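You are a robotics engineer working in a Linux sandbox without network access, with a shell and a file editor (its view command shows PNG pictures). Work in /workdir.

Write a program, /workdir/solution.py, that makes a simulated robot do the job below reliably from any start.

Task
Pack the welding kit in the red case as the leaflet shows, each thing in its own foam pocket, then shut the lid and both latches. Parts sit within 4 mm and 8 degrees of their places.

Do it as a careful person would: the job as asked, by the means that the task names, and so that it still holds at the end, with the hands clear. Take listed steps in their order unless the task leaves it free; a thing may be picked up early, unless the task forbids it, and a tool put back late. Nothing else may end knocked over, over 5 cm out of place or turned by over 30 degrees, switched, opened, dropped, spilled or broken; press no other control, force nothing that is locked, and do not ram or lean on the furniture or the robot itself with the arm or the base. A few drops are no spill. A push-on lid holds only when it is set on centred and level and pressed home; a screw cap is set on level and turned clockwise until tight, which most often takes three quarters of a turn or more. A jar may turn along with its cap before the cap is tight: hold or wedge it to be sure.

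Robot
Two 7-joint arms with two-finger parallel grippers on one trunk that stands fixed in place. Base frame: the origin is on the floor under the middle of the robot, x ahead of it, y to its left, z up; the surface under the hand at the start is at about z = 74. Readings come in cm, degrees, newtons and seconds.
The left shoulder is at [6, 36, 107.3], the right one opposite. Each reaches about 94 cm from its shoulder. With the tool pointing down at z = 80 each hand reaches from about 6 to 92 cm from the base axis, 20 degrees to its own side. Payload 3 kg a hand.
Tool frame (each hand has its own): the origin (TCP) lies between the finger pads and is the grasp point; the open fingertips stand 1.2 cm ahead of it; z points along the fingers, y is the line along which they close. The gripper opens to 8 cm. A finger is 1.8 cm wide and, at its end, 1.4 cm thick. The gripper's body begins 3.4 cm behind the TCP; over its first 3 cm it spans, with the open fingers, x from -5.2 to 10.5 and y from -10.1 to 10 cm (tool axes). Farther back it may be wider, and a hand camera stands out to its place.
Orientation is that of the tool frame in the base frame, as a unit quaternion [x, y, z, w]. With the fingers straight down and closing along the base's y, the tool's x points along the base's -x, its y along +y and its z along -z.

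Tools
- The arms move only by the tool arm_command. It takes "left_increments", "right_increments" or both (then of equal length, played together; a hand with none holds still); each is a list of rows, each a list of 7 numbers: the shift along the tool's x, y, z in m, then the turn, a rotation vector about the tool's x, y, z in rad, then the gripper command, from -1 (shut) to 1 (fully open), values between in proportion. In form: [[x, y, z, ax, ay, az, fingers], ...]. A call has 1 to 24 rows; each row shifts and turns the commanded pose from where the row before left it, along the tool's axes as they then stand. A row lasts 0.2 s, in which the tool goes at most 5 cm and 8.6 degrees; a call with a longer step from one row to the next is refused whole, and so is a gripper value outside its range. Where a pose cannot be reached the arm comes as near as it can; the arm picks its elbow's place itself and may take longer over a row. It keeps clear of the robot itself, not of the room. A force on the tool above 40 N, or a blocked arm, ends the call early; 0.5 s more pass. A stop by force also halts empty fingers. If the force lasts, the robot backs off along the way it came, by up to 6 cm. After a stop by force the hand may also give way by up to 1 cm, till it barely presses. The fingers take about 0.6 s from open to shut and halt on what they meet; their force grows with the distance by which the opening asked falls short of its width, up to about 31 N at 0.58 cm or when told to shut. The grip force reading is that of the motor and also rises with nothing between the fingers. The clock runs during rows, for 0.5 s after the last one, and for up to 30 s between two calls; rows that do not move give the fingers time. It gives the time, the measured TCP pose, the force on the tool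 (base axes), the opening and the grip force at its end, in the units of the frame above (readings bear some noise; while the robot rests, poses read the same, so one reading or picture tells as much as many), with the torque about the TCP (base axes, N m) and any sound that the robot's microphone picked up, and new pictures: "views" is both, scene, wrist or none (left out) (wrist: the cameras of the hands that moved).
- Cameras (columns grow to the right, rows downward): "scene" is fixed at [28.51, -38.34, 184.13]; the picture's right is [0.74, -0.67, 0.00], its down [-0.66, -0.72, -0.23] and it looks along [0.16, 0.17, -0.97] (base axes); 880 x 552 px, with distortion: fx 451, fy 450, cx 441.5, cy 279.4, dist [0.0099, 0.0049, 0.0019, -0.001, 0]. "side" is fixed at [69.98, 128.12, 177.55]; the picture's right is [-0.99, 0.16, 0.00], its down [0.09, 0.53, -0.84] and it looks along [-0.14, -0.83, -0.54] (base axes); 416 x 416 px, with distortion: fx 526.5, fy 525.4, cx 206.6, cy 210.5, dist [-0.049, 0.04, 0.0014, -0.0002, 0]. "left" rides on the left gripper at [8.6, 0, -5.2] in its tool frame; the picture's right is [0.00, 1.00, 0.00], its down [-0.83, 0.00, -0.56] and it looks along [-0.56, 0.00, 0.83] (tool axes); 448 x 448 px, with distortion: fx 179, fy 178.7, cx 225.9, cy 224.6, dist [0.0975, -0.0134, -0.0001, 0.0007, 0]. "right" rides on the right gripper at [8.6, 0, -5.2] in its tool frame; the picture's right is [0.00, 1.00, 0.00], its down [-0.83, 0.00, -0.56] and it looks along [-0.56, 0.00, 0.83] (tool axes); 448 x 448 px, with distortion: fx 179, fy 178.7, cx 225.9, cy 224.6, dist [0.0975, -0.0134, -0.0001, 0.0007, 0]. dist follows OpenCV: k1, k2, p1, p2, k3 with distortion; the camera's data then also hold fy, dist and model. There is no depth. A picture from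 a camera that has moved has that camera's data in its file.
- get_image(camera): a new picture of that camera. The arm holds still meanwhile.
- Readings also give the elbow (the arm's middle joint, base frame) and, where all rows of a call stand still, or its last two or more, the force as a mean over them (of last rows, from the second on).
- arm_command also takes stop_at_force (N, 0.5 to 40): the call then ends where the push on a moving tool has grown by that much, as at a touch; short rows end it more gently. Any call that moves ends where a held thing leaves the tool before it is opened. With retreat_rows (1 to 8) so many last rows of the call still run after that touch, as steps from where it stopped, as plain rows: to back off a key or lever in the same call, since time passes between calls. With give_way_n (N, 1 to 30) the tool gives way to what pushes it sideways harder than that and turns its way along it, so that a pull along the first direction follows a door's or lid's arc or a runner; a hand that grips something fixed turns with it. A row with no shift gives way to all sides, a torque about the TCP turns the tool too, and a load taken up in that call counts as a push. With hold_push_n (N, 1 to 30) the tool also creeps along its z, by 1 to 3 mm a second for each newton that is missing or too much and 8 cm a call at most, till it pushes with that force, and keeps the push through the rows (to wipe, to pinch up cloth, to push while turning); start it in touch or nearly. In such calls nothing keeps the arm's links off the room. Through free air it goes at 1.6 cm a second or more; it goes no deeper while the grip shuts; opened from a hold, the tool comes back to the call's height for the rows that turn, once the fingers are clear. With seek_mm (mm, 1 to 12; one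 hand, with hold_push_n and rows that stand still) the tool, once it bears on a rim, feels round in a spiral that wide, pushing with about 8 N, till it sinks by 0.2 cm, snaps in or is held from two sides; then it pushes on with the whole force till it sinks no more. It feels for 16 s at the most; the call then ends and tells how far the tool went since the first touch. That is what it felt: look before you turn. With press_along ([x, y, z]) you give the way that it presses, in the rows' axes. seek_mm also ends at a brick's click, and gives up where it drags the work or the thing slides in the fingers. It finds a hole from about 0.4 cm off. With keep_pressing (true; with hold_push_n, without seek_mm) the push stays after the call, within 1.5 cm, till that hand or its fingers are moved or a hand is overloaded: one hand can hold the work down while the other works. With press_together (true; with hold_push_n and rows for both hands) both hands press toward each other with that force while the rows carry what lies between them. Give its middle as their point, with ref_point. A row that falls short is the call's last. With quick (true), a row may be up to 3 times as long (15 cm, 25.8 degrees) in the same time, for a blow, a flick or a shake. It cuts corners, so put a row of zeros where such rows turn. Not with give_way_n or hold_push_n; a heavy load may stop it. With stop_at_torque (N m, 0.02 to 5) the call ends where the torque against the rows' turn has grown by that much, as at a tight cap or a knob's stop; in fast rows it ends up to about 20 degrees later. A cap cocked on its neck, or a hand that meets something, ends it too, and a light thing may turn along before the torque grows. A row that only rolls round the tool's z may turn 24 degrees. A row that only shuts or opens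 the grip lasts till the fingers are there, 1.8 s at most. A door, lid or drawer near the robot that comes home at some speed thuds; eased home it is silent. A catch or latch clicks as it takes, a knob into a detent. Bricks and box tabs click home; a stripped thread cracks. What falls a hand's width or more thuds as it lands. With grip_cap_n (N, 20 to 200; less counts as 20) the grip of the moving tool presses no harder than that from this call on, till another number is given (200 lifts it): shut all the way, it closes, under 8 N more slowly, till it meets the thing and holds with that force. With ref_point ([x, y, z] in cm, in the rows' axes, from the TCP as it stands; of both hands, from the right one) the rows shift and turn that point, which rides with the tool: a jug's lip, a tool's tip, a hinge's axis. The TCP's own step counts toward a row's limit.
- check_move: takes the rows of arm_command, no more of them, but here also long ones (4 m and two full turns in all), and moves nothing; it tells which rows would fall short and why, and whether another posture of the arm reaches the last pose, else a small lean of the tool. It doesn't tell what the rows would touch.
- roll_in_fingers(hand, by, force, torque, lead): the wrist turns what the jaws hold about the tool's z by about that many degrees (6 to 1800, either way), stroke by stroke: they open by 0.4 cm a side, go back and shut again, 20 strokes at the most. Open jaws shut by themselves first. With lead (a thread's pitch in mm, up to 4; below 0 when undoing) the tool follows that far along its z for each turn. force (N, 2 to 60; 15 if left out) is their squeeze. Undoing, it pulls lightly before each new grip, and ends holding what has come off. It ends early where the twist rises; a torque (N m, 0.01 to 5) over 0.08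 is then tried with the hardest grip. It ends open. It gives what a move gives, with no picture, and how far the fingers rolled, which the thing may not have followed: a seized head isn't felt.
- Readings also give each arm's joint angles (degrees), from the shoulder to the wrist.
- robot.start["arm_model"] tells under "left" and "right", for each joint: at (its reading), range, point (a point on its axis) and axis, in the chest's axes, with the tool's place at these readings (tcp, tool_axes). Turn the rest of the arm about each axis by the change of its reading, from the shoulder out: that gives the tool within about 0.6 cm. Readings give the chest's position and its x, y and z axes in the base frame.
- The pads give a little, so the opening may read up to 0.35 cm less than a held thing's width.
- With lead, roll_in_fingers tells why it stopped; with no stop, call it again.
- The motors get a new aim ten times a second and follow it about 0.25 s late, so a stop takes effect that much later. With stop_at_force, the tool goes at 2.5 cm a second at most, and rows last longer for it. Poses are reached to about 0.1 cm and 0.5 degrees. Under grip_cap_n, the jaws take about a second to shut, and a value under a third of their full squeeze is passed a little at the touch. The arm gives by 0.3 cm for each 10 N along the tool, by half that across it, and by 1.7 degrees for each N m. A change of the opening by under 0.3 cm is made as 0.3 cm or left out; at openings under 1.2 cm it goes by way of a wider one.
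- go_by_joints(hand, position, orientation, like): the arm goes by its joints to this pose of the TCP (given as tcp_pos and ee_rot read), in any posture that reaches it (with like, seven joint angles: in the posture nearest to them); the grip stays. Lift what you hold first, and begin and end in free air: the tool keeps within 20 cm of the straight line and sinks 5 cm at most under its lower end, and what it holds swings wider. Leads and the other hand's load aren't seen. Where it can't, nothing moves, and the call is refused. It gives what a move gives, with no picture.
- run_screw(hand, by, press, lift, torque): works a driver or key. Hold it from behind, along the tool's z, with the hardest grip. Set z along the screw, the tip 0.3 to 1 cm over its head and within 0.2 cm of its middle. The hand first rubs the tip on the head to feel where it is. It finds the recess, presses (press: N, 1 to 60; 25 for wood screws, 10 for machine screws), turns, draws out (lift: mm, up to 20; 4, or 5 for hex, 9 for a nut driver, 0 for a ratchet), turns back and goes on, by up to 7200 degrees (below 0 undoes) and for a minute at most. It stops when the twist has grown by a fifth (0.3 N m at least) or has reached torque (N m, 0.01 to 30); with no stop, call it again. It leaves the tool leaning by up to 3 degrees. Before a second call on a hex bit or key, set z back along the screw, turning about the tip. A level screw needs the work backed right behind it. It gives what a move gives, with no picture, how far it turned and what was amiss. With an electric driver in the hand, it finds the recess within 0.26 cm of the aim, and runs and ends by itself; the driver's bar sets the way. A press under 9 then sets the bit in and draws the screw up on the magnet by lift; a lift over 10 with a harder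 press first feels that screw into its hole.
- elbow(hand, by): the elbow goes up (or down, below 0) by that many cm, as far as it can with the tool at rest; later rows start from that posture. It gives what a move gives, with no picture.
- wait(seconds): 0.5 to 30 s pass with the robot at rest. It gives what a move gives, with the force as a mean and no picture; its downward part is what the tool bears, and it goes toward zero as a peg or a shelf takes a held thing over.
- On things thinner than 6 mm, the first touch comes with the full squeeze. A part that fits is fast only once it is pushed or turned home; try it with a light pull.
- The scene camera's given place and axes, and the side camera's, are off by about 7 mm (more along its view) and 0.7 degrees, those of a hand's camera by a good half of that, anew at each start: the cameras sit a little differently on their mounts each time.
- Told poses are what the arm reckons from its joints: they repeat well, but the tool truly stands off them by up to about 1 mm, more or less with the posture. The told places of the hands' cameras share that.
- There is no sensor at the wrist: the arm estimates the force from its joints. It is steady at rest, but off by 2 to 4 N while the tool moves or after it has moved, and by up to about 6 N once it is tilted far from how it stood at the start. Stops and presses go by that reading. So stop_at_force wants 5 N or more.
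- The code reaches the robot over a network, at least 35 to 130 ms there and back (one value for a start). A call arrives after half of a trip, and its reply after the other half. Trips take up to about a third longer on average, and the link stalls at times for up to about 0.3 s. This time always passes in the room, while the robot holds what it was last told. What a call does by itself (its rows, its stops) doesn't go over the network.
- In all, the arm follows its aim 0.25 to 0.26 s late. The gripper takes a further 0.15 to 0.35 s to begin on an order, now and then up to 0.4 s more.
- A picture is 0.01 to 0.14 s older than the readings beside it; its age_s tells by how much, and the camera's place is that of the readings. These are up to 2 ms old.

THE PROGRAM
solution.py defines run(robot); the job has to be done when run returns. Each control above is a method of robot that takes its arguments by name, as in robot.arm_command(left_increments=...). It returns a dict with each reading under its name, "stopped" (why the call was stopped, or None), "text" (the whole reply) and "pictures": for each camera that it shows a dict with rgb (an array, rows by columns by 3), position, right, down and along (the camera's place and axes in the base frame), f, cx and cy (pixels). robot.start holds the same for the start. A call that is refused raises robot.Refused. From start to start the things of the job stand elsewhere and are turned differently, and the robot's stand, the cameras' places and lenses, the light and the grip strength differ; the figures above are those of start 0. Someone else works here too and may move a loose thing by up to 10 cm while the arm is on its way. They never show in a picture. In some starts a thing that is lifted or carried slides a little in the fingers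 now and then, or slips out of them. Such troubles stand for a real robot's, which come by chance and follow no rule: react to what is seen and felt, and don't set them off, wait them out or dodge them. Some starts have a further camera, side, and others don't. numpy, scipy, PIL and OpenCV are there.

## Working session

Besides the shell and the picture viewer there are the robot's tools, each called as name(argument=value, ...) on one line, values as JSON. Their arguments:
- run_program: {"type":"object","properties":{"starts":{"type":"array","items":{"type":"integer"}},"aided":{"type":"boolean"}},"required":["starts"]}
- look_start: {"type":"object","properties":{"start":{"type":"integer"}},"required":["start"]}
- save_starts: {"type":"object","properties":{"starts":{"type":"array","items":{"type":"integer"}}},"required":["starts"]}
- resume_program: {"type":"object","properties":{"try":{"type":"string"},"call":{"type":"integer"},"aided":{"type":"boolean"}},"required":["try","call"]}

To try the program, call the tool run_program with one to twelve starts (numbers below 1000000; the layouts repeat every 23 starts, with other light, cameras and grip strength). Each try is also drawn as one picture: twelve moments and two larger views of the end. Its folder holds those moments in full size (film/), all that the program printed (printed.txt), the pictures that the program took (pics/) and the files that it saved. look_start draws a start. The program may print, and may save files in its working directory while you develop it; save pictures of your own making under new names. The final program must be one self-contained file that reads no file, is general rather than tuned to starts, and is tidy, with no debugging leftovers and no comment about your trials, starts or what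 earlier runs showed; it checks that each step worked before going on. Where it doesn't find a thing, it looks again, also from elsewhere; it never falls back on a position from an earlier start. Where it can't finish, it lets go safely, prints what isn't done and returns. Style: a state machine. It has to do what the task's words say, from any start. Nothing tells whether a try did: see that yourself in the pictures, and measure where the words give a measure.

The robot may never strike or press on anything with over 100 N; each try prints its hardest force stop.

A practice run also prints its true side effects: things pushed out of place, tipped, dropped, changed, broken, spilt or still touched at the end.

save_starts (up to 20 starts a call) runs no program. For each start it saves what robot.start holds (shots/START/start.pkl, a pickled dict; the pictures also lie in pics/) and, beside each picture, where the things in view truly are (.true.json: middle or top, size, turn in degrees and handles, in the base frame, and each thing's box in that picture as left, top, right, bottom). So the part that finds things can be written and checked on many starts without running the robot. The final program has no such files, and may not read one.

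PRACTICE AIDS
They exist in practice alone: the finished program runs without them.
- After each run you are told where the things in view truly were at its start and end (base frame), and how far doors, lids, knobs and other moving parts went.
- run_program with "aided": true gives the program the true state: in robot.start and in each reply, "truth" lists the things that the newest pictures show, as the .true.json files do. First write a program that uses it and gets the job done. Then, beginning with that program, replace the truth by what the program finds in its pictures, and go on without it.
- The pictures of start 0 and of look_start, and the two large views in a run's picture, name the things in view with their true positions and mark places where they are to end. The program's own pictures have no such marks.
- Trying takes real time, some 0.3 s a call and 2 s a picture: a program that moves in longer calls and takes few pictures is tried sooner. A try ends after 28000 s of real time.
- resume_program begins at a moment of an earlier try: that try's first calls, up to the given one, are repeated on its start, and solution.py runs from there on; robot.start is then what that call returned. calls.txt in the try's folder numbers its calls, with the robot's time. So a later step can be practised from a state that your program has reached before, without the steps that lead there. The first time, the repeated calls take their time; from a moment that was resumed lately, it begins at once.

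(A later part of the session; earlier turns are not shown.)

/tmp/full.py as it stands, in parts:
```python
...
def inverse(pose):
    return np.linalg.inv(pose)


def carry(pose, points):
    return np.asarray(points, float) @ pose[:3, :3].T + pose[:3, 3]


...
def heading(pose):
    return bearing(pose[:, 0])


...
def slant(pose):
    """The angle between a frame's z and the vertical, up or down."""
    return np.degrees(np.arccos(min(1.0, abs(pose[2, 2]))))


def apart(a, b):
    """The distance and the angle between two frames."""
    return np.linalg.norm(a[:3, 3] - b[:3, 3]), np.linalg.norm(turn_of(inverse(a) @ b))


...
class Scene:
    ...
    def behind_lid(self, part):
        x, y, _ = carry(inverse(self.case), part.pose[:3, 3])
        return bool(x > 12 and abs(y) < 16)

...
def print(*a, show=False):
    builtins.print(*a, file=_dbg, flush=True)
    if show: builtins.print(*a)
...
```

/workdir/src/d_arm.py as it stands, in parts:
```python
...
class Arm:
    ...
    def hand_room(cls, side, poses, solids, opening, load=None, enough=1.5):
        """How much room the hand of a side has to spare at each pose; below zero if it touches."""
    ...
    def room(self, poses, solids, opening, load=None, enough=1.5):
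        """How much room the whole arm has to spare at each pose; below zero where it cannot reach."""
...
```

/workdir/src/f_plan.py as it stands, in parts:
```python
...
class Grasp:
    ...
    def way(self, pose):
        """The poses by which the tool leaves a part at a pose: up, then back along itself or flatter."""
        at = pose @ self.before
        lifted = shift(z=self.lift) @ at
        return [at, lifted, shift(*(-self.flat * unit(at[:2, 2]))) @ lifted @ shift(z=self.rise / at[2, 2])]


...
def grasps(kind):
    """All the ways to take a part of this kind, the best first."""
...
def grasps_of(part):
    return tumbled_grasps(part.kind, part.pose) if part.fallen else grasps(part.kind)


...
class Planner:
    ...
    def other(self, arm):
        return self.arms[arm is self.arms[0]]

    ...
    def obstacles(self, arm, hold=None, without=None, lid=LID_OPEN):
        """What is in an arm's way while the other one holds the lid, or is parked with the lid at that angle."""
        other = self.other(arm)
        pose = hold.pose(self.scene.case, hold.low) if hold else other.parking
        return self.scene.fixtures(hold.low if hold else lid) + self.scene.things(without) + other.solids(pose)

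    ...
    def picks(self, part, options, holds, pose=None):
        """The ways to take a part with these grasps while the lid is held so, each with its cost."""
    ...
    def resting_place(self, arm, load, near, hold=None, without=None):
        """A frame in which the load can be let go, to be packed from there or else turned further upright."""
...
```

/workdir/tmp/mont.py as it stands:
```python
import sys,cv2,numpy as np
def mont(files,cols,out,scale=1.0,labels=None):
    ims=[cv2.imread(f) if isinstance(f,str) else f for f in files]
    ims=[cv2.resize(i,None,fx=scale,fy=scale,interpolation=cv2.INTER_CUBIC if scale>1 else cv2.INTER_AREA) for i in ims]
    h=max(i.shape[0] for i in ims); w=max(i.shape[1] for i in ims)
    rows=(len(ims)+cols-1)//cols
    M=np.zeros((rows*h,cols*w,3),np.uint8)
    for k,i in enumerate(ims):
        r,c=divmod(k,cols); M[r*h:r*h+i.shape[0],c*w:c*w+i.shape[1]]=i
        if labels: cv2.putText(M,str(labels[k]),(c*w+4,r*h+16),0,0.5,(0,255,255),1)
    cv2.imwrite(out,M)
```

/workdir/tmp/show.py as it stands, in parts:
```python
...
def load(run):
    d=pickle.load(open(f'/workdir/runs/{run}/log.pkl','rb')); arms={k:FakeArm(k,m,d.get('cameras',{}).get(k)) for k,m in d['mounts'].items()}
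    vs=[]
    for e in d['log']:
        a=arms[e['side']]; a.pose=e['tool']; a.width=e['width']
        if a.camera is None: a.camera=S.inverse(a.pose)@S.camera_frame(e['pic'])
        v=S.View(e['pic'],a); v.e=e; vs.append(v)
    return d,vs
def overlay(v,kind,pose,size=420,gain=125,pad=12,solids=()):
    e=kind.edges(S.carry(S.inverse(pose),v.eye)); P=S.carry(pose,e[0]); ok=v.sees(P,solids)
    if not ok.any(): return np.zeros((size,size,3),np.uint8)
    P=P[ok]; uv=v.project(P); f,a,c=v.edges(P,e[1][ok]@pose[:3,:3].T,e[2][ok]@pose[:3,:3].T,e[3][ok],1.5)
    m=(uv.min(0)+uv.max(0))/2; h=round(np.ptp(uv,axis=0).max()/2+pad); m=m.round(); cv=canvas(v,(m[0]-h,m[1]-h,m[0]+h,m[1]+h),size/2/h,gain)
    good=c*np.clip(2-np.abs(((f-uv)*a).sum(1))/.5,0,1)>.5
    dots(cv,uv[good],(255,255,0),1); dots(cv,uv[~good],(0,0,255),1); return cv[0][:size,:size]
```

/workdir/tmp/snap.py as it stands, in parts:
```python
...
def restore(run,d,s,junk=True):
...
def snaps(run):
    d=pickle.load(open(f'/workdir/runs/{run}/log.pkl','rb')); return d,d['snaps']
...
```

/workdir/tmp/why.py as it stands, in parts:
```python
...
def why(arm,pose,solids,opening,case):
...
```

```bash
cd /workdir/tmp && python - <<'EOF'
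from show import *
d,vs=load('036_start145')
for i in list(range(138,162)):
    t=[x for x in (d['log'][i]['truth'] or []) if 'marker' in x['name']]
    print(i,d['log'][i]['side'],[(np.round(x['centre'],1).tolist() if 'centre' in x else x, x.get('yaw')) for x in t][:1])
N=[n for n in d['notes'] if n[3]=='marker']
ims=[]
for n,what,pose,k,case in N:
    if n in (140,143,144,145,146,157,158,160) and what!='last': ims.append(overlay(vs[n],S.MARKER,pose,330,pad=25))
while len(ims)%4: ims.append(ims[0]*0)
cv2.imwrite('o.png',np.vstack([np.hstack(ims[i:i+4]) for i in range(0,len(ims),4)]))
EOF
```

```text
138 left [([81.1, -18.4, 74.7], -16.0)]
139 right [([81.1, -18.4, 74.7], -16.0)]
140 right [([81.1, -18.4, 74.7], -16.0)]
141 right [([81.1, -18.4, 74.7], -16.0)]
142 right [([77.6, -23.4, 74.7], -16.0)]
143 right [([77.6, -23.4, 74.7], -16.0)]
144 right [([77.6, -23.4, 74.7], -16.0)]
145 right [([75.0, -23.8, 74.8], 40.0)]
146 right [([63.1, -41.0, 79.6], -90.0)]
147 right [([60.1, -43.5, 74.7], 90.0)]
148 right [([60.1, -43.5, 74.7], 90.0)]
149 right [([60.1, -43.5, 74.7], 90.0)]
150 right [([60.1, -43.5, 74.7], 90.0)]
151 right [([60.1, -43.5, 74.7], 90.0)]
152 right [([60.1, -43.5, 74.7], 90.0)]
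153 right [([60.1, -43.5, 74.7], 90.0)]
154 right [([60.1, -43.5, 74.7], 90.0)]
155 right [([60.1, -43.5, 74.7], 90.0)]
156 right [([60.1, -43.5, 74.7], 90.0)]
157 right [([60.1, -43.5, 74.7], 90.0)]
158 right [([60.1, -43.5, 74.7], 90.0)]
159 right [([60.1, -43.5, 74.7], 90.0)]
160 right [([41.0, -10.1, 81.3], 90.0)]
161 left [([40.9, -10.1, 76.2], 90.0)]
```

View /workdir/tmp/o.png

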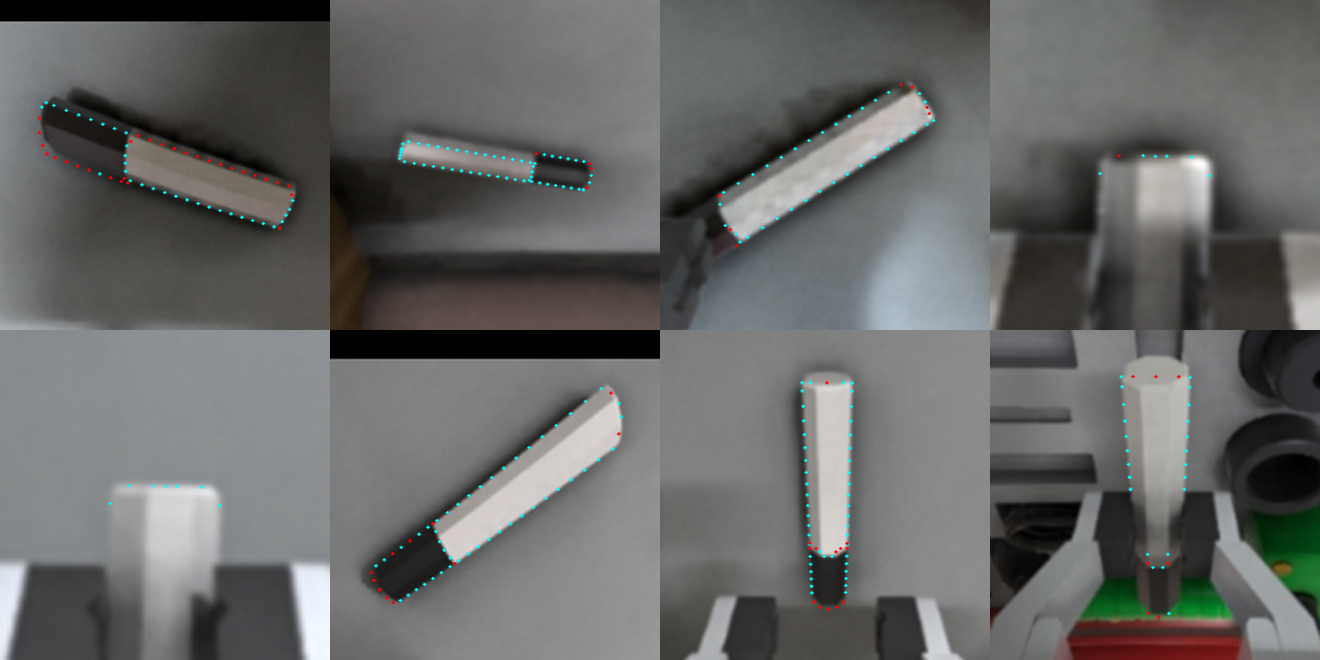

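```bash
cd /workdir && grep -n -B7 -A3 "passed its limit" runs/036_start145/debug.txt | cut -c1-170 | head -24; echo; grep -n -B6 -A1 "^PICK: the right" runs/036_start155/debug.txt | grep -v "^[0-9]*-      call" | cut -c1-150; echo; grep -n -B6 -A8 "^PICK: the fingers" runs/036_start138/debug.txt runs/036_start153/debug.txt -h | cut -c1-150
```

```text
12-[263s cpu72 call130] PICK medium nose die [18.8 12.3] left yaw165 slant0 skew0 open3.6 lid12.0  
13-   #44 hover 0.43 n147 d[-0.    0.    0.02] r[-0. -0.  0.] z73.94 t0
14-   #44 last 0.11 n85 d[-0.    0.01  0.  ] r[ 0. -0. -0.] z73.94 t0
15-[269s cpu72 call133] INSPECT medium nose die [18.8 12.3] left yaw165 slant0 skew0 open3.6 lid12.0  
16-   #45 inspect 0.86 n62 d[-0.02 -0.02  0.  ] r[ 0.  0. -0.] z73.92 t0
17-[273s cpu73 call136] CHOOSE welder(8,-35,169) woodenblo(-11,39,0) tapemeasu(-13,-30,-141) standfoot(13,27,163) standfoot(10,49,103) coupler(23,31) coupler(-16,42) smal
18-[273s cpu74 call136] PICK medium nose die [18.8 12.3] left yaw165 slant0 skew0 open3.6 lid12.0  
19:      call139 arm_command [] stopped in row 10 (left hand): the force on the tool passed its limit at 40 N (the readings are from after the stop); the commanded pose i
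20:PICK: the left arm did not get through (stopped in row 10 (left hand): the force on the tool passed its limit at 40 N (the readings are from after the stop); the comma
21-[281s cpu74 call139] RECOVER 
22-[283s cpu74 call140] CHOOSE welder(8,-35,169) woodenblo(-11,39,0) tapemeasu(-13,-30,-141) standfoot(13,27,163) standfoot(10,49,103) coupler(23,31) coupler(-16,42) smal
23-[283s cpu75 call140] INSPECT medium nose die [18.8 12.3] left yaw-165 slant0 skew0 open3.6 lid12.0  

36-[374s cpu76 call170] INSPECT welder [ -3.7 -36.3] right yaw-92 slant0 skew0 open7.4 lid105.0 direct 
37-   #39 inspect 0.73 n193 d[ 0.01 -0.04 -0.  ] r[ 0.  -0.   0.2] z74.03 t0
38-[382s cpu76 call174] PICK welder [ -3.7 -36.3] right yaw-92 slant0 skew0 open7.4 lid105.0 direct 
39-   #40 hover 0.74 n363 d[ 0.    0.01 -0.03] r[ 0.  -0.1  0. ] z74.00 t0
40-   #40 last 0.73 n170 d[ 0.  0. -0.] r[ 0. -0.  0.] z73.99 t0
42:PICK: the right arm did not get through (stopped in row 12 (right hand): the force on the tool changed by as much as was asked; the commanded pose 
43-[390s cpu77 call178] RECOVER 
--
46-[405s cpu77 call186] INSPECT welder [ -3.7 -36.3] right yaw-92 slant0 skew0 open7.4 lid105.0 direct 
47-   #42 inspect 0.77 n193 d[ 0.03 -0.01 -0.  ] r[ 0.  -0.  -0.1] z73.99 t0
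48-[415s cpu78 call192] PICK welder [ -3.6 -36.3] right yaw-92 slant0 skew0 open7.4 lid105.0 direct 
49-   #43 hover 0.75 n363 d[-0.   -0.01 -0.01] r[ 0.  -0.1  0. ] z73.98 t0
50-   #43 last 0.74 n170 d[-0. -0.  0.] r[ 0. -0.  0.] z73.98 t0
52:PICK: the right arm did not get through (stopped in row 12 (right hand): the force on the tool changed by as much as was asked; the commanded pose 
53-[423s cpu78 call196] RECOVER 
--
56-[434s cpu79 call203] INSPECT welder [ -3.6 -36.4] right yaw-92 slant0 skew0 open7.4 lid105.0 direct 
57-   #45 inspect 0.79 n193 d[-0.05  0.   -0.  ] r[ 0. -0.  0.] z73.98 t0
58-[438s cpu79 call206] PICK welder [ -3.7 -36.4] right yaw-92 slant0 skew0 open7.4 lid105.0 direct 
59-   #46 hover 0.72 n363 d[ 0.05 -0.   -0.02] r[ 0. -0.  0.] z73.97 t0
60-   #46 last 0.75 n170 d[ 0.02 -0.    0.  ] r[ 0.  -0.   0.1] z73.97 t0
62:PICK: the right arm did not get through (stopped in row 12 (right hand): the force on the tool changed by as much as was asked; the commanded pose 
63-[446s cpu80 call210] RECOVER 

223-[982s cpu103 call504] CHOOSE 
224-[982s cpu106 call504] INSPECT marker [  4.4 -26.2] right yaw22 slant0 skew0 open2.7 lid105.0 direct 
225-   #107 inspect 0.79 n54 d[0.01 0.   0.  ] r[-0.   0.   0.2] z74.01 t0
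226-[991s cpu106 call509] PICK marker [  4.4 -26.2] right yaw22 slant0 skew0 open2.7 lid105.0 direct 
227-   #108 hover 0.76 n116 d[ 0.01  0.   -0.01] r[ 0.  0. -0.] z74.00 t0
228-   #108 last 0.74 n62 d[ 0.  0. -0.] r[-0.  0. -0.] z74.00 t0
229:PICK: the fingers closed to 0.0 cm on the marker
230-[1005s cpu106 call517] RECOVER 
231-   #109 case 1.00 n297 d[ 0.06 -0.05 -0.03] r[-0. -0. -0.] z76.15 t0
232-[1016s cpu107 call524] CHOOSE woodenblo(-10,39,0) standfoot(12,24,150) key(21,-28,10) marker(4,-26,112) standfoot(18,34,180)
233-[1016s cpu107 call524] INSPECT marker [  4.4 -26.2] right yaw22 slant0 skew0 open2.7 lid105.0 direct 
234-   #110 inspect 0.20 n61 d[-1.37 -1.5  -0.  ] r[-0.  -0.  -1.7] z74.00 t0
235-   #111 inspect 0.15 n123 d[-1.46 -1.42 -0.  ] r[ 0.  -0.  -0.2] z73.99 t0
236-[1027s cpu108 call530] CHOOSE 
237-[1027s cpu108 call530] TRACE 
--
9-[189s cpu56 call92] INSPECT stand foot [28.1 14. ] left yaw159 slant34 skew58 open6.9 lid12.0  
10-   #30 inspect 1.00 n54 d[-0.08 -0.04 -0.  ] r[ 0.   0.  -0.4] z74.00 t0
11-[205s cpu57 call96] CHOOSE welder(0,-28,175) woodenblo(-11,39,0) tapemeasu(-18,10,72) standfoot(8,28,37) marker(-18,-5,-12) coupler(-10,44) coupler
12-[205s cpu58 call96] PICK stand foot [28.  13.9] left yaw158 slant34 skew58 open6.9 lid12.0  
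13-   #31 hover 0.99 n104 d[ 0.    0.01 -0.02] r[-0.  0. -0.] z73.98 t0
14-   #31 last 0.98 n50 d[-0.    0.02 -0.  ] r[-0.  0.  0.] z73.98 t0
15:PICK: the fingers closed to 0.0 cm on the stand foot
16-[220s cpu58 call103] RECOVER 
17-[222s cpu58 call104] CHOOSE welder(0,-28,175) woodenblo(-11,39,0) tapemeasu(-18,10,72) standfoot(8,28,37) marker(-18,-5,-12) coupler(-10,44) couple
18-[222s cpu62 call104] INSPECT stand foot [28. 14.] left yaw158 slant34 skew58 open6.9 lid12.0  
19-   #32 inspect 0.46 n64 d[-2.07  0.01 -0.  ] r[-0.   0.   8.6] z73.98 t0
20-   #33 inspect 0.51 n128 d[-2.06 -0.03 -0.07] r[-0.   0.   8.5] z73.90 t0
21-[231s cpu62 call109] CHOOSE welder(0,-28,175) woodenblo(-11,39,0) tapemeasu(-18,10,72) standfoot(8,28,37) marker(-18,-5,-12) coupler(-10,44) couple
22-[231s cpu64 call109] PICK stand foot [26.  13.9] left yaw157 slant28 skew48 open6.6 lid12.0  
23-   #34 hover 0.45 n177 d[ 0.    0.02 -0.09] r[-0.   0.   0.2] z73.81 t0
```

```bash
cd /workdir && awk '/INSERT: the stand foot has slipped/ && !f {f=1; for(i=12;i>0;i--) print b[(NR-i)%13]} {b[NR%13]=$0} f' runs/036_start149/debug.txt | cut -c1-170 | head -75
```

```text
[1148s cpu158 call582] PRESS 
      call587 arm_command [] stopped in row 6 (right hand): the force on the tool changed by as much as was asked; the commanded pose now lies on the row's line, as far a
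   proud 0.02
[1160s cpu158 call588] CHOOSE 
[1160s cpu159 call588] INSPECT stand foot [ 0.7 34.2] right yaw96 slant0 skew0 open3.2 lid105.0 direct 
   #126 inspect 1.00 n43 d[ 0.02  0.02 -0.  ] r[-0.  -0.  -0.3] z73.98 t0
[1171s cpu160 call594] PICK stand foot [ 0.7 34.3] right yaw96 slant0 skew0 open3.2 lid105.0 direct 
   #127 hover 0.97 n107 d[ 0.01  0.   -0.01] r[-0.  -0.   0.1] z73.97 t0
   #127 last 0.96 n64 d[ 0.01  0.03 -0.  ] r[-0.  -0.  -0.1] z73.97 t0
   #128 load 0.84 n31 d[0.01 0.   0.12] r[-0.   0.   0.1]
[1183s cpu160 call601] INSERT 
      call602 arm_command [] stopped in row 3 (right hand): the held thing left the tool; the commanded pose is now the measured one
INSERT: the stand foot has slipped out of the fingers
[1184s cpu160 call602] RECOVER 
   #129 case 1.00 n200 d[ 0.01  0.03 -0.02] r[ 0. -0.  0.] z76.18 t0
[1194s cpu161 call609] CHOOSE 
[1194s cpu161 call609] TRACE 
   #137 guess 0.88 n250 d[ 0.91  1.46 -0.85] r[-132.7  121.6    0.7] z76.15 t180
   #137 traced 0.93 n448 d[ 0.92  1.47 -3.03] r[-0.3 -0.3 95.1] z73.97 t0
[1258s cpu182 call637] CHOOSE woodenblo(-11,38,0) key(19,-14,-90) standfoot(17,12,155) standfoot(0,34,95)
[1258s cpu184 call637] INSPECT stand foot [ 0.2 34.4] right yaw95 slant0 skew0 open3.2 lid105.0 direct 
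   #138 inspect 1.00 n43 d[-0.01  0.01 -0.  ] r[-0.  -0.  -0.2] z74.00 t0
[1283s cpu184 call644] PICK stand foot [ 0.2 34.5] right yaw95 slant0 skew0 open3.2 lid105.0 direct 
   #139 hover 0.87 n107 d[-0.    0.   -0.04] r[-0.   0.   0.1] z73.96 t0
   #139 last 0.80 n64 d[-0.    0.01 -0.  ] r[-0.  0.  0.] z73.95 t0
   #140 load 0.93 n52 d[0.05 0.   0.01] r[0. 0. 0.]
[1294s cpu184 call651] INSERT 
   #141 load 0.92 n52 d[ 0.01  0.   -0.  ] r[-0.  0.  0.]
   #141 case 1.00 n165 d[-0.01  0.    0.02] r[0. 0. 0.] z76.20 t0
      call670 arm_command [] stopped in row 19 (right hand): the force on the tool changed by as much as was asked; the commanded pose now lies on the row's line, as far 
   down d[-0.07  0.03 -0.03] r[-0.1 -0.1 -0.2] F[0.8 1.8 3.7] w1.97 q[  8.  25.  -1. 138.   1.  18.  96.] (True, 0.0)
[1332s cpu185 call672] CHECK 
[1332s cpu185 call672] PRESS 
      call677 arm_command [] stopped in row 5 (right hand): the force on the tool changed by as much as was asked; the commanded pose now lies on the row's line, as far a
   proud 0.04
[1344s cpu185 call678] CHOOSE 
CHOOSE: the stand foot cannot be reached
[1344s cpu186 call678] RECOVER 
   #142 case 0.94 n194 d[-0.05 -0.09 -0.  ] r[-0.  -0.  -0.1] z76.20 t0
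[1359s cpu186 call686] CHOOSE 
[1359s cpu186 call686] TRACE 
   #150 guess 0.97 n105 d[-0.48  3.72  5.14] r[  0.1 103.8   0.4] z82.14 t104
   #150 traced 0.81 n179 d[0.55 4.75 4.86] r[ 76.9 -57.7  58.6] z81.86 t91
   #153 guess 1.00 n80 d[-0.61 -2.2   1.78] r[106.9 106.8  34.1] z78.78 t144
   #153 traced 0.99 n112 d[-0.85 -0.86  2.06] r[96.1 95.9 47.3] z79.06 t128
   #156 guess 0.55 n174 d[-1.    0.29  2.02] r[-8.5 10.5 80.7] z79.02 t12
   #156 traced 0.83 n177 d[0.06 0.72 3.14] r[-119.5 -119.6   14.5] z80.14 t166
   #159 guess 0.82 n136 d[ -7.2  -13.49  -0.02] r[56.1 61.5 68.9] z76.98 t77
   #159 traced 0.65 n180 d[ -7.05 -13.65  -0.39] r[60.9 61.5 73.5] z76.61 t79
   #162 guess 0.55 n146 d[-2.16 -8.55  3.36] r[-45.2  60.1  -2.6] z80.36 t75
   #162 traced 0.99 n112 d[-0.85 -7.06  2.07] r[95.8 96.1 46.8] z79.07 t128
   #165 guess 0.72 n94 d[ -2.1  -15.77   2.87] r[55.8 60.5 65.6] z79.87 t77
   #165 traced 0.61 n245 d[  0.74 -17.07   2.3 ] r[-69.6 -69.3  69.3] z79.30 t90
[1546s cpu333 call750] CHOOSE woodenblo(-11,38,0) key(19,-14,-90) standfoot(17,13,90)
   #166 case 0.65 n720 d[-0.07  0.05 -0.02] r[ 0. -0.  0.] z76.18 t0
[1588s cpu336 call764] PICK stand foot [17.1 13.1] right yaw0 slant15 skew0 open3.2 lid12.0  
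PICK: the fingers closed to 0.0 cm on the stand foot
[1607s cpu336 call773] RECOVER 
[1609s cpu336 call774] CHOOSE woodenblo(-11,38,0) key(19,-14,-90) standfoot(17,13,90)
[1609s cpu338 call774] INSPECT stand foot [17.1 13.1] right yaw0 slant15 skew0 open3.2 lid12.0  
[1609s cpu338 call774] CHOOSE 
[1609s cpu338 call774] TRACE 
   #174 guess 0.79 n202 d[ 0.19 -0.66 -0.74] r[175.1 -39.6   0.2] z76.26 t179
   #174 traced 0.80 n263 d[ 0.25 -0.67 -0.83] r[174.8 -39.   -1.2] z76.17 t179
[1656s cpu358 call793] CHOOSE woodenblo(-11,38,0) key(19,-14,-90) standfoot(17,12,-25)
[1656s cpu361 call793] INSPECT key [ 19.2 -14.2] right yaw180 slant8 skew0 open2.8 lid12.0  
   #175 inspect 0.81 n49 d[-0.   -0.18  0.  ] r[-0.   0.  -0.2] z73.99 t0
[1673s cpu361 call796] CHOOSE woodenblo(-11,38,0) key(19,-14,-91) standfoot(17,12,-25)
[1673s cpu363 call796] PICK key [ 19.2 -14.4] right yaw179 slant15 skew0 open2.8 lid12.0  
   #176 hover 0.71 n147 d[-0.    0.02 -0.  ] r[-0.   0.   0.1] z73.99 t0
   #176 last 0.83 n98 d[0.01 0.04 0.  ] r[-0.   0.  -0.1] z73.99 t0
   #177 load 0.79 n41 d[0.01 0.01 0.04] r[-0.   0.  -0.1]
[1688s cpu363 call804] SET_DOWN 
   #178 load 0.95 n41 d[-0.01 -0.   -0.01] r[-0. -0.  0.]
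      call814 arm_command [] stopped in row 14 (right hand): the force on the tool changed by as much as was asked; the commanded pose now lies on the row's line, as far 
```

```bash
cd /workdir && grep -n -B6 -A10 "^SET_DOWN: the stand foot has" runs/036_start149/debug.txt | cut -c1-150; cd tmp; cat > t105.py <<'EOF'
from snap import *
run='036_start149'
d,sn=snaps(run)
for i,s in enumerate(sn):
    if s['state']=='RECOVER' and s['call']==678: break
s=sn[i-1]; print(s['state'],s['call'],s['hold'],s['lid'])
sc,arms,pl=restore(run,d,s)
p=[p for p in sc.loose if p.kind is S.FOOT][0]
print(S.carry(S.inverse(sc.case),p.pose[:3,3]),S.heading(p.pose),S.slant(p.pose),p.fallen,sc.behind_lid(p))
holds=pl.holds(None); print([(h.arm.side,h.latch,h.tilts,h.low) for h in holds if h])
ways=pl.picks(p,S.grasps_of(p),holds); print(len(ways))
for c,pk in ways[:3]+ways[3::len(ways)//4+1]:
    print(round(c,1),pk.arm.side,S.slant(pk.grasp.after),pl.resting_place(pk.arm,pk.grasp.load(p.kind),p.pose,pk.hold,p) is not None)
for hold in holds:
  if hold:
    arm=pl.other(hold.arm)
    so=pl.obstacles(arm,hold,p); G=S.grasps(p.kind); W=np.array([g.way(p.pose) for g in G]); op=np.array([g.span+.6 for g in G])
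    r=np.min([arm.hand_room(arm.side,W[:,j],so,op) for j in range(3)],0); o=np.argsort(-r)[:2]; r2=np.min([arm.room(W[:,j],so,op) for j in range(3)],0); o=list(dict.fromkeys(list(o)+list(np.argsort(-r2)[:2])))
    for i in o: print('  ',arm.side[0]+'L'*bool(hold),f"y{yaw(W[i,0]):.0f} t{S.slant(W[i,0]):.0f} s{S.apart(G[i].before,G[i].after)[1]:.0f}",' | '.join(why(arm,w,so,op[i],sc.case) for w in W[i]))
EOF
python t105.py
```

```text
12-[210s cpu57 call97] PICK stand foot [23.6 11.7] left yaw-178 slant22 skew20 open4.1 lid12.0  
13-   #31 hover 0.75 n109 d[-0.    0.01  0.02] r[ 0.  -0.  -0.1] z73.99 t0
14-   #31 last 0.58 n64 d[-0.01  0.02 -0.  ] r[ 0. -0.  0.] z73.99 t0
15-   #32 load 0.98 n48 d[-0.11  0.03 -0.02] r[-0.   0.  -0.6]
16-[222s cpu57 call104] SET_DOWN 
17-      call106 arm_command [] stopped in row 4 (left hand): the held thing left the tool; the commanded pose is now the measured one
18:SET_DOWN: the stand foot has slipped out of the fingers
19-[226s cpu58 call106] RECOVER 
20-[228s cpu58 call107] CHOOSE 
21-[228s cpu58 call107] TRACE 
22-   #40 guess 0.76 n206 d[-0.75 -3.69 -0.82] r[ -39.6 -174.2    5.1] z76.18 t176
23-   #40 traced 0.82 n263 d[-0.78 -3.7  -0.82] r[ 39.6 175.4  -0.2] z76.18 t180
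24-[278s cpu80 call129] CHOOSE welder(0,-36,178) woodenblo(-11,38,0) tapemeasu(-14,-25,-80) standfoot(1,34,96) key(19,-14,-90) marker(7,-26,-83) coupl
25-[326s cpu86 call140] INSPECT welder [ -0.2 -35.8] right yaw-92 slant0 skew0 open7.4 lid105.0 direct 
26-   #41 inspect 0.78 n193 d[-0.07  0.02 -0.  ] r[ 0.  0. -0.] z74.03 t0
27-[331s cpu87 call143] PICK welder [ -0.3 -35.8] right yaw-92 slant0 skew0 open7.4 lid105.0 direct 
28-   #42 hover 0.78 n347 d[ 0.04 -0.03 -0.03] r[ 0. -0. -0.] z74.00 t0
CHOOSE 678 None 105.0
[17.  12.3  0. ] 154.53827528599183 0.0001001065528716199 True True
[('right', -11.0, (0, -10), 12), ('left', 11.0, (0, -25), 12)]
0
   lL y133 t0 s0 reach j2=157 j4=10 j5=-172 j7=-215 | reach j2=157 j4=10 j5=-172 j7=-215 | reach j2=149 j4=14 j5=-172 j7=-215
   lL y133 t0 s0 reach j2=143 j4=17 j5=-172 j7=-215 | reach j2=143 j4=17 j5=-172 j7=-215 | reach j2=117 j4=-0 j5=-157
   rL y133 t0 s0 reach j2=115 j7=-205 | reach j2=115 j4=33 j7=-205 | reach j2=115 j7=-205
   rL y133 t0 s0 reach j2=115 j7=-205 | reach j2=115 j4=33 j7=-205 | reach j2=103 j4=31 j7=-209
```

```bash
cd /workdir && cat src/e_scene.py
```

```text
# ---------------------------------------------------------------------------- what is known

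def has_fallen(pose):
    """Whether a part in this frame does anything but stand on the bench."""
    return bool(pose[2, 2] < 0.999 or pose[2, 3] > BENCH_HEIGHT + 0.3)


@dataclass(eq=False)
class Part:
    """A thing that lies loose, and the views in which it was last seen from near by.

    It is staged if a hand left it there, and elusive if it did not show from where the fingers hover over it.
    """
    kind: Kind
    pose: np.ndarray
    views: tuple = ()
    staged: bool = False
    elusive: bool = False

    @property
    def solids(self):
        return moved(self.pose, self.kind.solids)

    @property
    def middle(self):
        return carry(self.pose, self.kind.middle)

    @property
    def fallen(self):
        return has_fallen(self.pose)

    def resembles(self, other):
        far, angle = apart(self.pose, other.pose)
        return self.kind is other.kind and far < 0.6 and (angle < 10 or not self.kind.repeat)


class Scene:
    """The case with its lid, the furniture round it, and the things that are loose or packed."""

    def __init__(self, case):
        self.case = self.bench = case
        self.lid = LID_OPEN
        self.folds = dict.fromkeys(LATCHES, 0.0)
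        self.loose = []
        self.packed = {}
        self.mistakes = []

    def fixtures(self, lid=None, flaps=LATCHES):
        lid = moved(lid_frame(self.lid if lid is None else lid),
                    LID + [FLAP.moved(flap_frame(latch, self.folds[latch])) for latch in flaps])
        return moved(self.bench, [BENCH] + FURNITURE) + moved(self.case, [FOAM] + TRAY + lid)

    def things(self, without=None):
        """The loose and the packed things, leaving out one part or pocket."""
        packed = [moved(self.case @ pose, pocket.kind.solids) for pocket, pose in self.packed.items() if pocket is not without]
        return sum([part.solids for part in self.loose if part is not without] + packed, [])

    def behind_lid(self, part):
        x, y, _ = carry(inverse(self.case), part.pose[:3, 3])
        return bool(x > 12 and abs(y) < 16)

    def on_bench(self, pose, margin=2.6):
        x, y, _ = carry(inverse(self.bench), pose[:3, 3])
        return -21.6 + margin < x < 47.6 - margin and y > -45.7 + margin

    def hazard(self, points):
        """How bad it would be if a part fell from each of these points."""
        x, y, z = np.moveaxis(carry(inverse(self.bench), points), -1, 0)
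        below = points * (1, 1, 0) + (0, 0, BENCH_HEIGHT + 1.5)
        return (4 * (distance(moved(self.case, [FOAM]), below) < 2) + 20 * ((x < -19) | (y < -43)) + 0.5 * np.maximum(z - 5, 0)
                + 2 * sum(distance(part.solids, below) < 2.5 for part in self.loose))

    def empty_pockets(self):
        return [pocket for pocket in POCKETS if pocket not in self.packed]

    def missing(self, kind):
        """How many parts of a kind are neither packed nor found."""
        wanted = sum(pocket.kind is kind for pocket in self.empty_pockets()) if kind.pockets else 1
        return wanted - sum(part.kind is kind for part in self.loose)

    def forget(self, part):
        self.loose.remove(part)
        self.mistakes.append(part)

    def confirm(self, part, kind, pose, views):
        """Takes over what a near look has shown. Another part that was taken for this one is forgotten."""
        part.kind, part.pose, part.views = kind, pose, views
        if self.missing(kind) < 0:
            others = [other for other in self.loose if other.kind is kind and other is not part]
            self.loose.remove(others[0] if others else part)

    def fit_case(self, views, reaches, arm=None, solids=()):
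        """Fits the case's frame to the mouths of the empty pockets, and with it the mount of an arm's camera."""
        mouths = joined([pocket.edges for pocket in self.empty_pockets()])
        doubt = (1, 1, 0.003, 0.02, 0.02, 2) if arm else (1, 1, 0.08, 0.08, 0.08, 2)
        return fit(views, lambda eye: mouths, level(self.case, FOAM_TOP), doubt, reaches,
                   moved(self.case, TRAY) + list(solids) + self.things(), arm=arm)

    def fit_full_case(self, views, reaches, solids=()):
        """Fits the case's frame to the parts that are packed."""
        def edges(eye):
            return joined([carry_edges(pose, pocket.kind.edges(carry(inverse(pose), eye)))
                           for pocket, pose in self.packed.items()])

        return fit(views, edges, level(self.case, FOAM_TOP), (1, 1, 0.003, 0.02, 0.02, 2), reaches,
                   moved(self.case, TRAY + [SUNK_FOAM]) + list(solids))

    def follow_case(self, view, solids=()):
        """Fits the case's frame anew, near where it was or else where its rim shows. Gives the fit if it is good."""
        known = self.case
        ways = [(self.fit_case, 0.6)] * bool(self.empty_pockets()) + [(self.fit_full_case, 0.45)] * bool(self.packed)
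        for moved_far in (False, True):
            self.case = spot_case(view) if moved_far else known
            for (way, bar), reaches in itertools.product(ways, ((3, 2, 1.5, 1.5), (9, 6, 4, 3, 2, 1.5))):
                found = way([view], reaches, solids=solids)
                if found.agreement > bar + 0.1 * moved_far and found.count > 35:
                    self.case = found.pose
                    return found
        self.case = known
        return None

    def shows_lid_shut(self, view):
        points = plane_points(self.case, np.arange(-9, 10), np.arange(-16, 17), 4.8)
        return redness(view.sample(view.project(points)))[view.sees(points)].mean() > 0.5

    def fit_packed(self, views, pocket):
        return fit(views, pocket.kind.edges, self.case @ self.packed[pocket], (0.05, 0.05, 0.3, 2, 2, 1), (5, 3, 2, 1.5),
                   self.things(pocket) + moved(self.case, TRAY + [SUNK_FOAM]))

    def identify(self, views, part):
        """A part's kind, which is changed only if another one clearly fits better, and its best fit."""
        poses = [part.pose @ spin(z=turn) for turn in ((0, 90, 180, 270) if part.kind is TAPE else (0,))]
        if part.kind is MARKER:
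            other_way, cap = part.pose @ shift(y=-3.2) @ spin(z=180), np.linspace((0, 2.3, 1.2), (0, 4.5, 1.2), 6)
            solids = self.fixtures()[1:] + self.things(part)
            if views[-1].light(carry(other_way, cap), solids) < 0.8 * views[-1].light(carry(part.pose, cap), solids):
                poses = [other_way]
        fits = []
        for search, reaches in ((0.8, (6, 4, 2.5, 1.5)), (0, (2, 1.5)), (2, (3, 2, 1.5))):
            if not any(found.agreement > 0.68 for _, found in fits):
                fits += [(kind, self.fit_part(views, Part(kind, pose), reaches, part, search))
                         for kind in (DIES if part.kind in DIES else [part.kind]) for pose in poses]
        kind, found = max(fits, key=lambda item: item[1].agreement + 0.05 * (item[0] is part.kind))
        return kind if found.agreement > 0.6 else part.kind, found

    def fit_part(self, views, part, reaches, without=None, search=0.0):
        """Fits a part that stands on the bench, after a search that far round its supposed place."""
        kind, pose = part.kind, part.pose
        doubt = (0.5, 0.5, 0.05 if len(views) > 1 else 0.01, 0.05, 0.05, 8 if kind.repeat else 0.01)
        views = [view for view in views if np.linalg.norm(view.eye - pose[:3, 3]) < 30 + kind.radius]
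        solids = self.fixtures()[1:] + self.things(without or part)
        if search:
            pose, score = max((slide(views, kind.edges, spun, search, solids)
                               for spun in [turned(pose, (0, 0, yaw)) for yaw in ((0, -7, 7) if kind.repeat else (0,))]),
                              key=lambda result: result[1])
            if score < 0.12:
                return Fit(pose)
        return fit(views, kind.edges, pose, doubt, (12, 9, *reaches) if kind is WELDER else reaches, solids)

    def supports(self):
        """What a part may have fallen on. The foam is left low, as a part may have sunk into a pocket."""
        return [solid for solid in self.fixtures() if solid.colour != "foam"] + self.things() + moved(self.case, [POCKET_FLOOR])

    def fit_tumbled(self, views, kind, pose, doubt=(0.4, 0.4, 0.4, 8, 8, 8)):
        """Fits a part that may lie in any way."""
        solids = [solid for solid in self.supports()[1:] if solid.distance(pose[:3, 3]) < 12]
        centred = fit(views, lambda eye: carry_edges(shift(*-kind.middle), kind.edges(eye + kind.middle, True)),
                      pose @ shift(*kind.middle), doubt, np.geomspace(min(1.5 * kind.size, 9), 1.5, 4), solids)
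        return replace(centred, pose=centred.pose @ shift(*-kind.middle))

    def find_tumbled(self, views, kind, place, reach):
        """The fits of a part that lies in any way, about so near to a place."""
        solids, tried, fits = self.supports(), [], []
        for pose in EdgeGrid(views, kind, place, reach).guesses(solids):
            near = [other for other in tried if np.linalg.norm((other - pose) @ (*kind.middle, 1)) < 1.2]
            angles = [apart(other, pose)[1] if kind.repeat else np.linalg.norm(turn_between(other[:3, 2], pose[:3, 2]))
                      for other in near]
            if len(near) < 36 / reach and min(angles, default=180) > 13 and distance(solids, carry(pose, kind.shell)).min() > -0.8:
                tried.append(pose)
                fits.append(self.fit_tumbled(views, kind, pose))
            if len(tried) > 5 * reach + 10:
                break
        return [found for found in fits if -0.4 < distance(solids, carry(found.pose, kind.shell)).min() < 1.8
                and distance(moved(self.case, KEEPERS), carry(found.pose, kind.middle)) > 0.9]

    def suspects(self, views, kind, place):
        """The likeliest fits of a part that has fallen at a place, then those farther round it."""
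        def off(found):
            return np.hypot(*(carry(found.pose, kind.middle) - place)[:2])

        for tiles in ([(0, 0, 0)], [*12 * circle(4), *17 * circle(8)[1::2]]):
            fits = [found for tile in tiles for found in self.find_tumbled(views, kind, place + tile, 6)]
            fits = sorted((found for found in fits if found.agreement > 0.35), key=lambda found: found.merit(0.2 + 0.012 * off(found)))
            for _ in range(3):
                if fits:
                    yield fits[-1]
                    fits = [found for found in fits if np.linalg.norm((found.pose - fits[-1].pose) @ (*kind.middle, 1)) > 2]

    def settle(self, views, kind, pose):
        """The frame of a fallen part, set right onto the bench if it rests there alone."""
        if kind is MARKER:
            pose = pose @ frame(kind.middle, (0, bearing(pose[2, [2, 0]]), 0)) @ shift(*-kind.middle)
        rest = kind.settled(pose)
        alone = distance(self.supports()[1:], carry(rest, kind.shell)).min() > 0.2
        if abs((rest - pose)[2] @ (*kind.middle, 1)) > 0.4 or apart(rest, pose)[1] > (30 if alone else 5):
            return pose
        return self.fit_tumbled(views, kind, rest, (0.4, 0.4, 0.003, 0.02, 0.02, 8)).pose

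    def take_in(self, part):
        """Takes note of a part that was traced. It may happen to sit in an empty pocket as it should."""
        for pocket in self.empty_pockets():
            local, period = inverse(self.case @ pocket.pose) @ part.pose, part.kind.repeat or 1
            seat = spin(z=period * round(heading(local) / period))
            if pocket.kind is part.kind and apart(local, seat)[0] < 0.3 and apart(local, seat)[1] < 5:
                self.packed[pocket] = pocket.pose @ seat
                return
        self.loose.append(part if part.fallen else replace(part, views=(), staged=False))

    def detect(self, views):
        """Looks in the views for the things that are missing, the plainest first."""
        solids = moved(self.bench, FURNITURE) + moved(self.case, TRAY + moved(lid_frame(self.lid), LID))
        tops = {}
        for group in ([WELDER], [BLOCK], [TAPE], [FOOT], [KEY], [MARKER], [COUPLER], DIES, [BOLT]):
            wanted, finds = sum(self.missing(kind) for kind in group), []
            if not wanted or not views:
                continue
            focus = group[0].focus
            top = tops[focus] = tops.get(focus) or TopView(views, self.bench, focus, solids)
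            low = top.points[top.seen] * (1, 1, 0) + (0, 0, BENCH_HEIGHT + 1.5)
            free = top.seen.copy()
            free[top.seen] = distance(moved(self.case, [FOAM]) + self.things(), low) > 0.8
            for kind in group:
                for pose in top.guesses(kind, free, 3 + wanted * (3 if kind is BOLT else 1)):
                    found = self.fit_part(views, Part(kind, pose), (4, 3, 2, 1.5), search=1.8)
                    finds.append((found.agreement * found.count / (found.count + 20), Part(kind, found.pose)))
            settled = []
            for score, part in sorted(finds, key=lambda find: -find[0]):
                mistaken = any(part.resembles(other) for other in self.mistakes)
                taken = any(apart(part.pose, other.pose)[0] < part.kind.radius for other in settled)
                room = part.kind.skin.clearance(self.fixtures()[1:], part.pose[None], 1)[0]
                fits_there = room > (0.3 if part.kind is BOLT else -0.25) and self.on_bench(part.pose, 0.3)
                if score > 0.4 and fits_there and not mistaken and not taken:
                    settled.append(part)
                    if self.missing(part.kind) > 0:
                        self.loose.append(part)
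```

```bash
cd /workdir/tmp; sed -i 's/G=S.grasps(p.kind)/G=S.grasps_of(p)/; s/o=np.argsort(-r)\[:2\]/o=np.argsort(-r)[:4]/' t105.py; python t105.py
```

```text
CHOOSE 678 None 105.0
[17.  12.3  0. ] 154.53827528599183 0.0001001065528716199 True True
[('right', -11.0, (0, -10), 12), ('left', 11.0, (0, -25), 12)]
0
   lL y-155 t0 s0 reach  | reach  | reach j4=12
   lL y-155 t0 s0 reach j4=23 | reach  | reach j4=12
   lL y-155 t0 s0 reach  | reach  | reach 
   lL y-155 t0 s0 reach  | reach  | reach j4=34
   lL y-155 t15 s0 -0.1 palm/[12  0  3] | 0.3 palm/[12  0  3] | 0.1 cam/[37  0 17]
   lL y-155 t15 s0 0.0 palm/[12  0  3] | 0.4 palm/[12  0  3] | -0.2 cam/[37  0 17]
   rL y-155 t8 s0 -0.4 link8/[-27  13  29] | -0.4 link4/[-16  11  27] | -0.0 link4/[-16  11  27]
   rL y-155 t8 s0 -0.4 link4/[-16  11  27] | -0.5 link4/[-16  11  27] | 0.1 link3/[-16  11  27]
   rL y-155 t15 s0 -1.1 link4/[-16  11  27] | -1.2 link4/[-16  11  27] | -1.5 link3/[-16  11  27]
   rL y-155 t8 s0 -0.4 link4/[-16  11  27] | -0.5 link4/[-16  11  27] | -0.0 cam/[37  0 17]
   rL y-155 t0 s0 -0.1 link8/[-27  13  29] | -0.0 wrist/[37  0 17] | -0.0 wrist/[37  0 17]
   rL y-155 t0 s0 -0.2 link8/[-27  13  29] | -0.0 wrist/[37  0 17] | -0.0 wrist/[37  0 17]
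```

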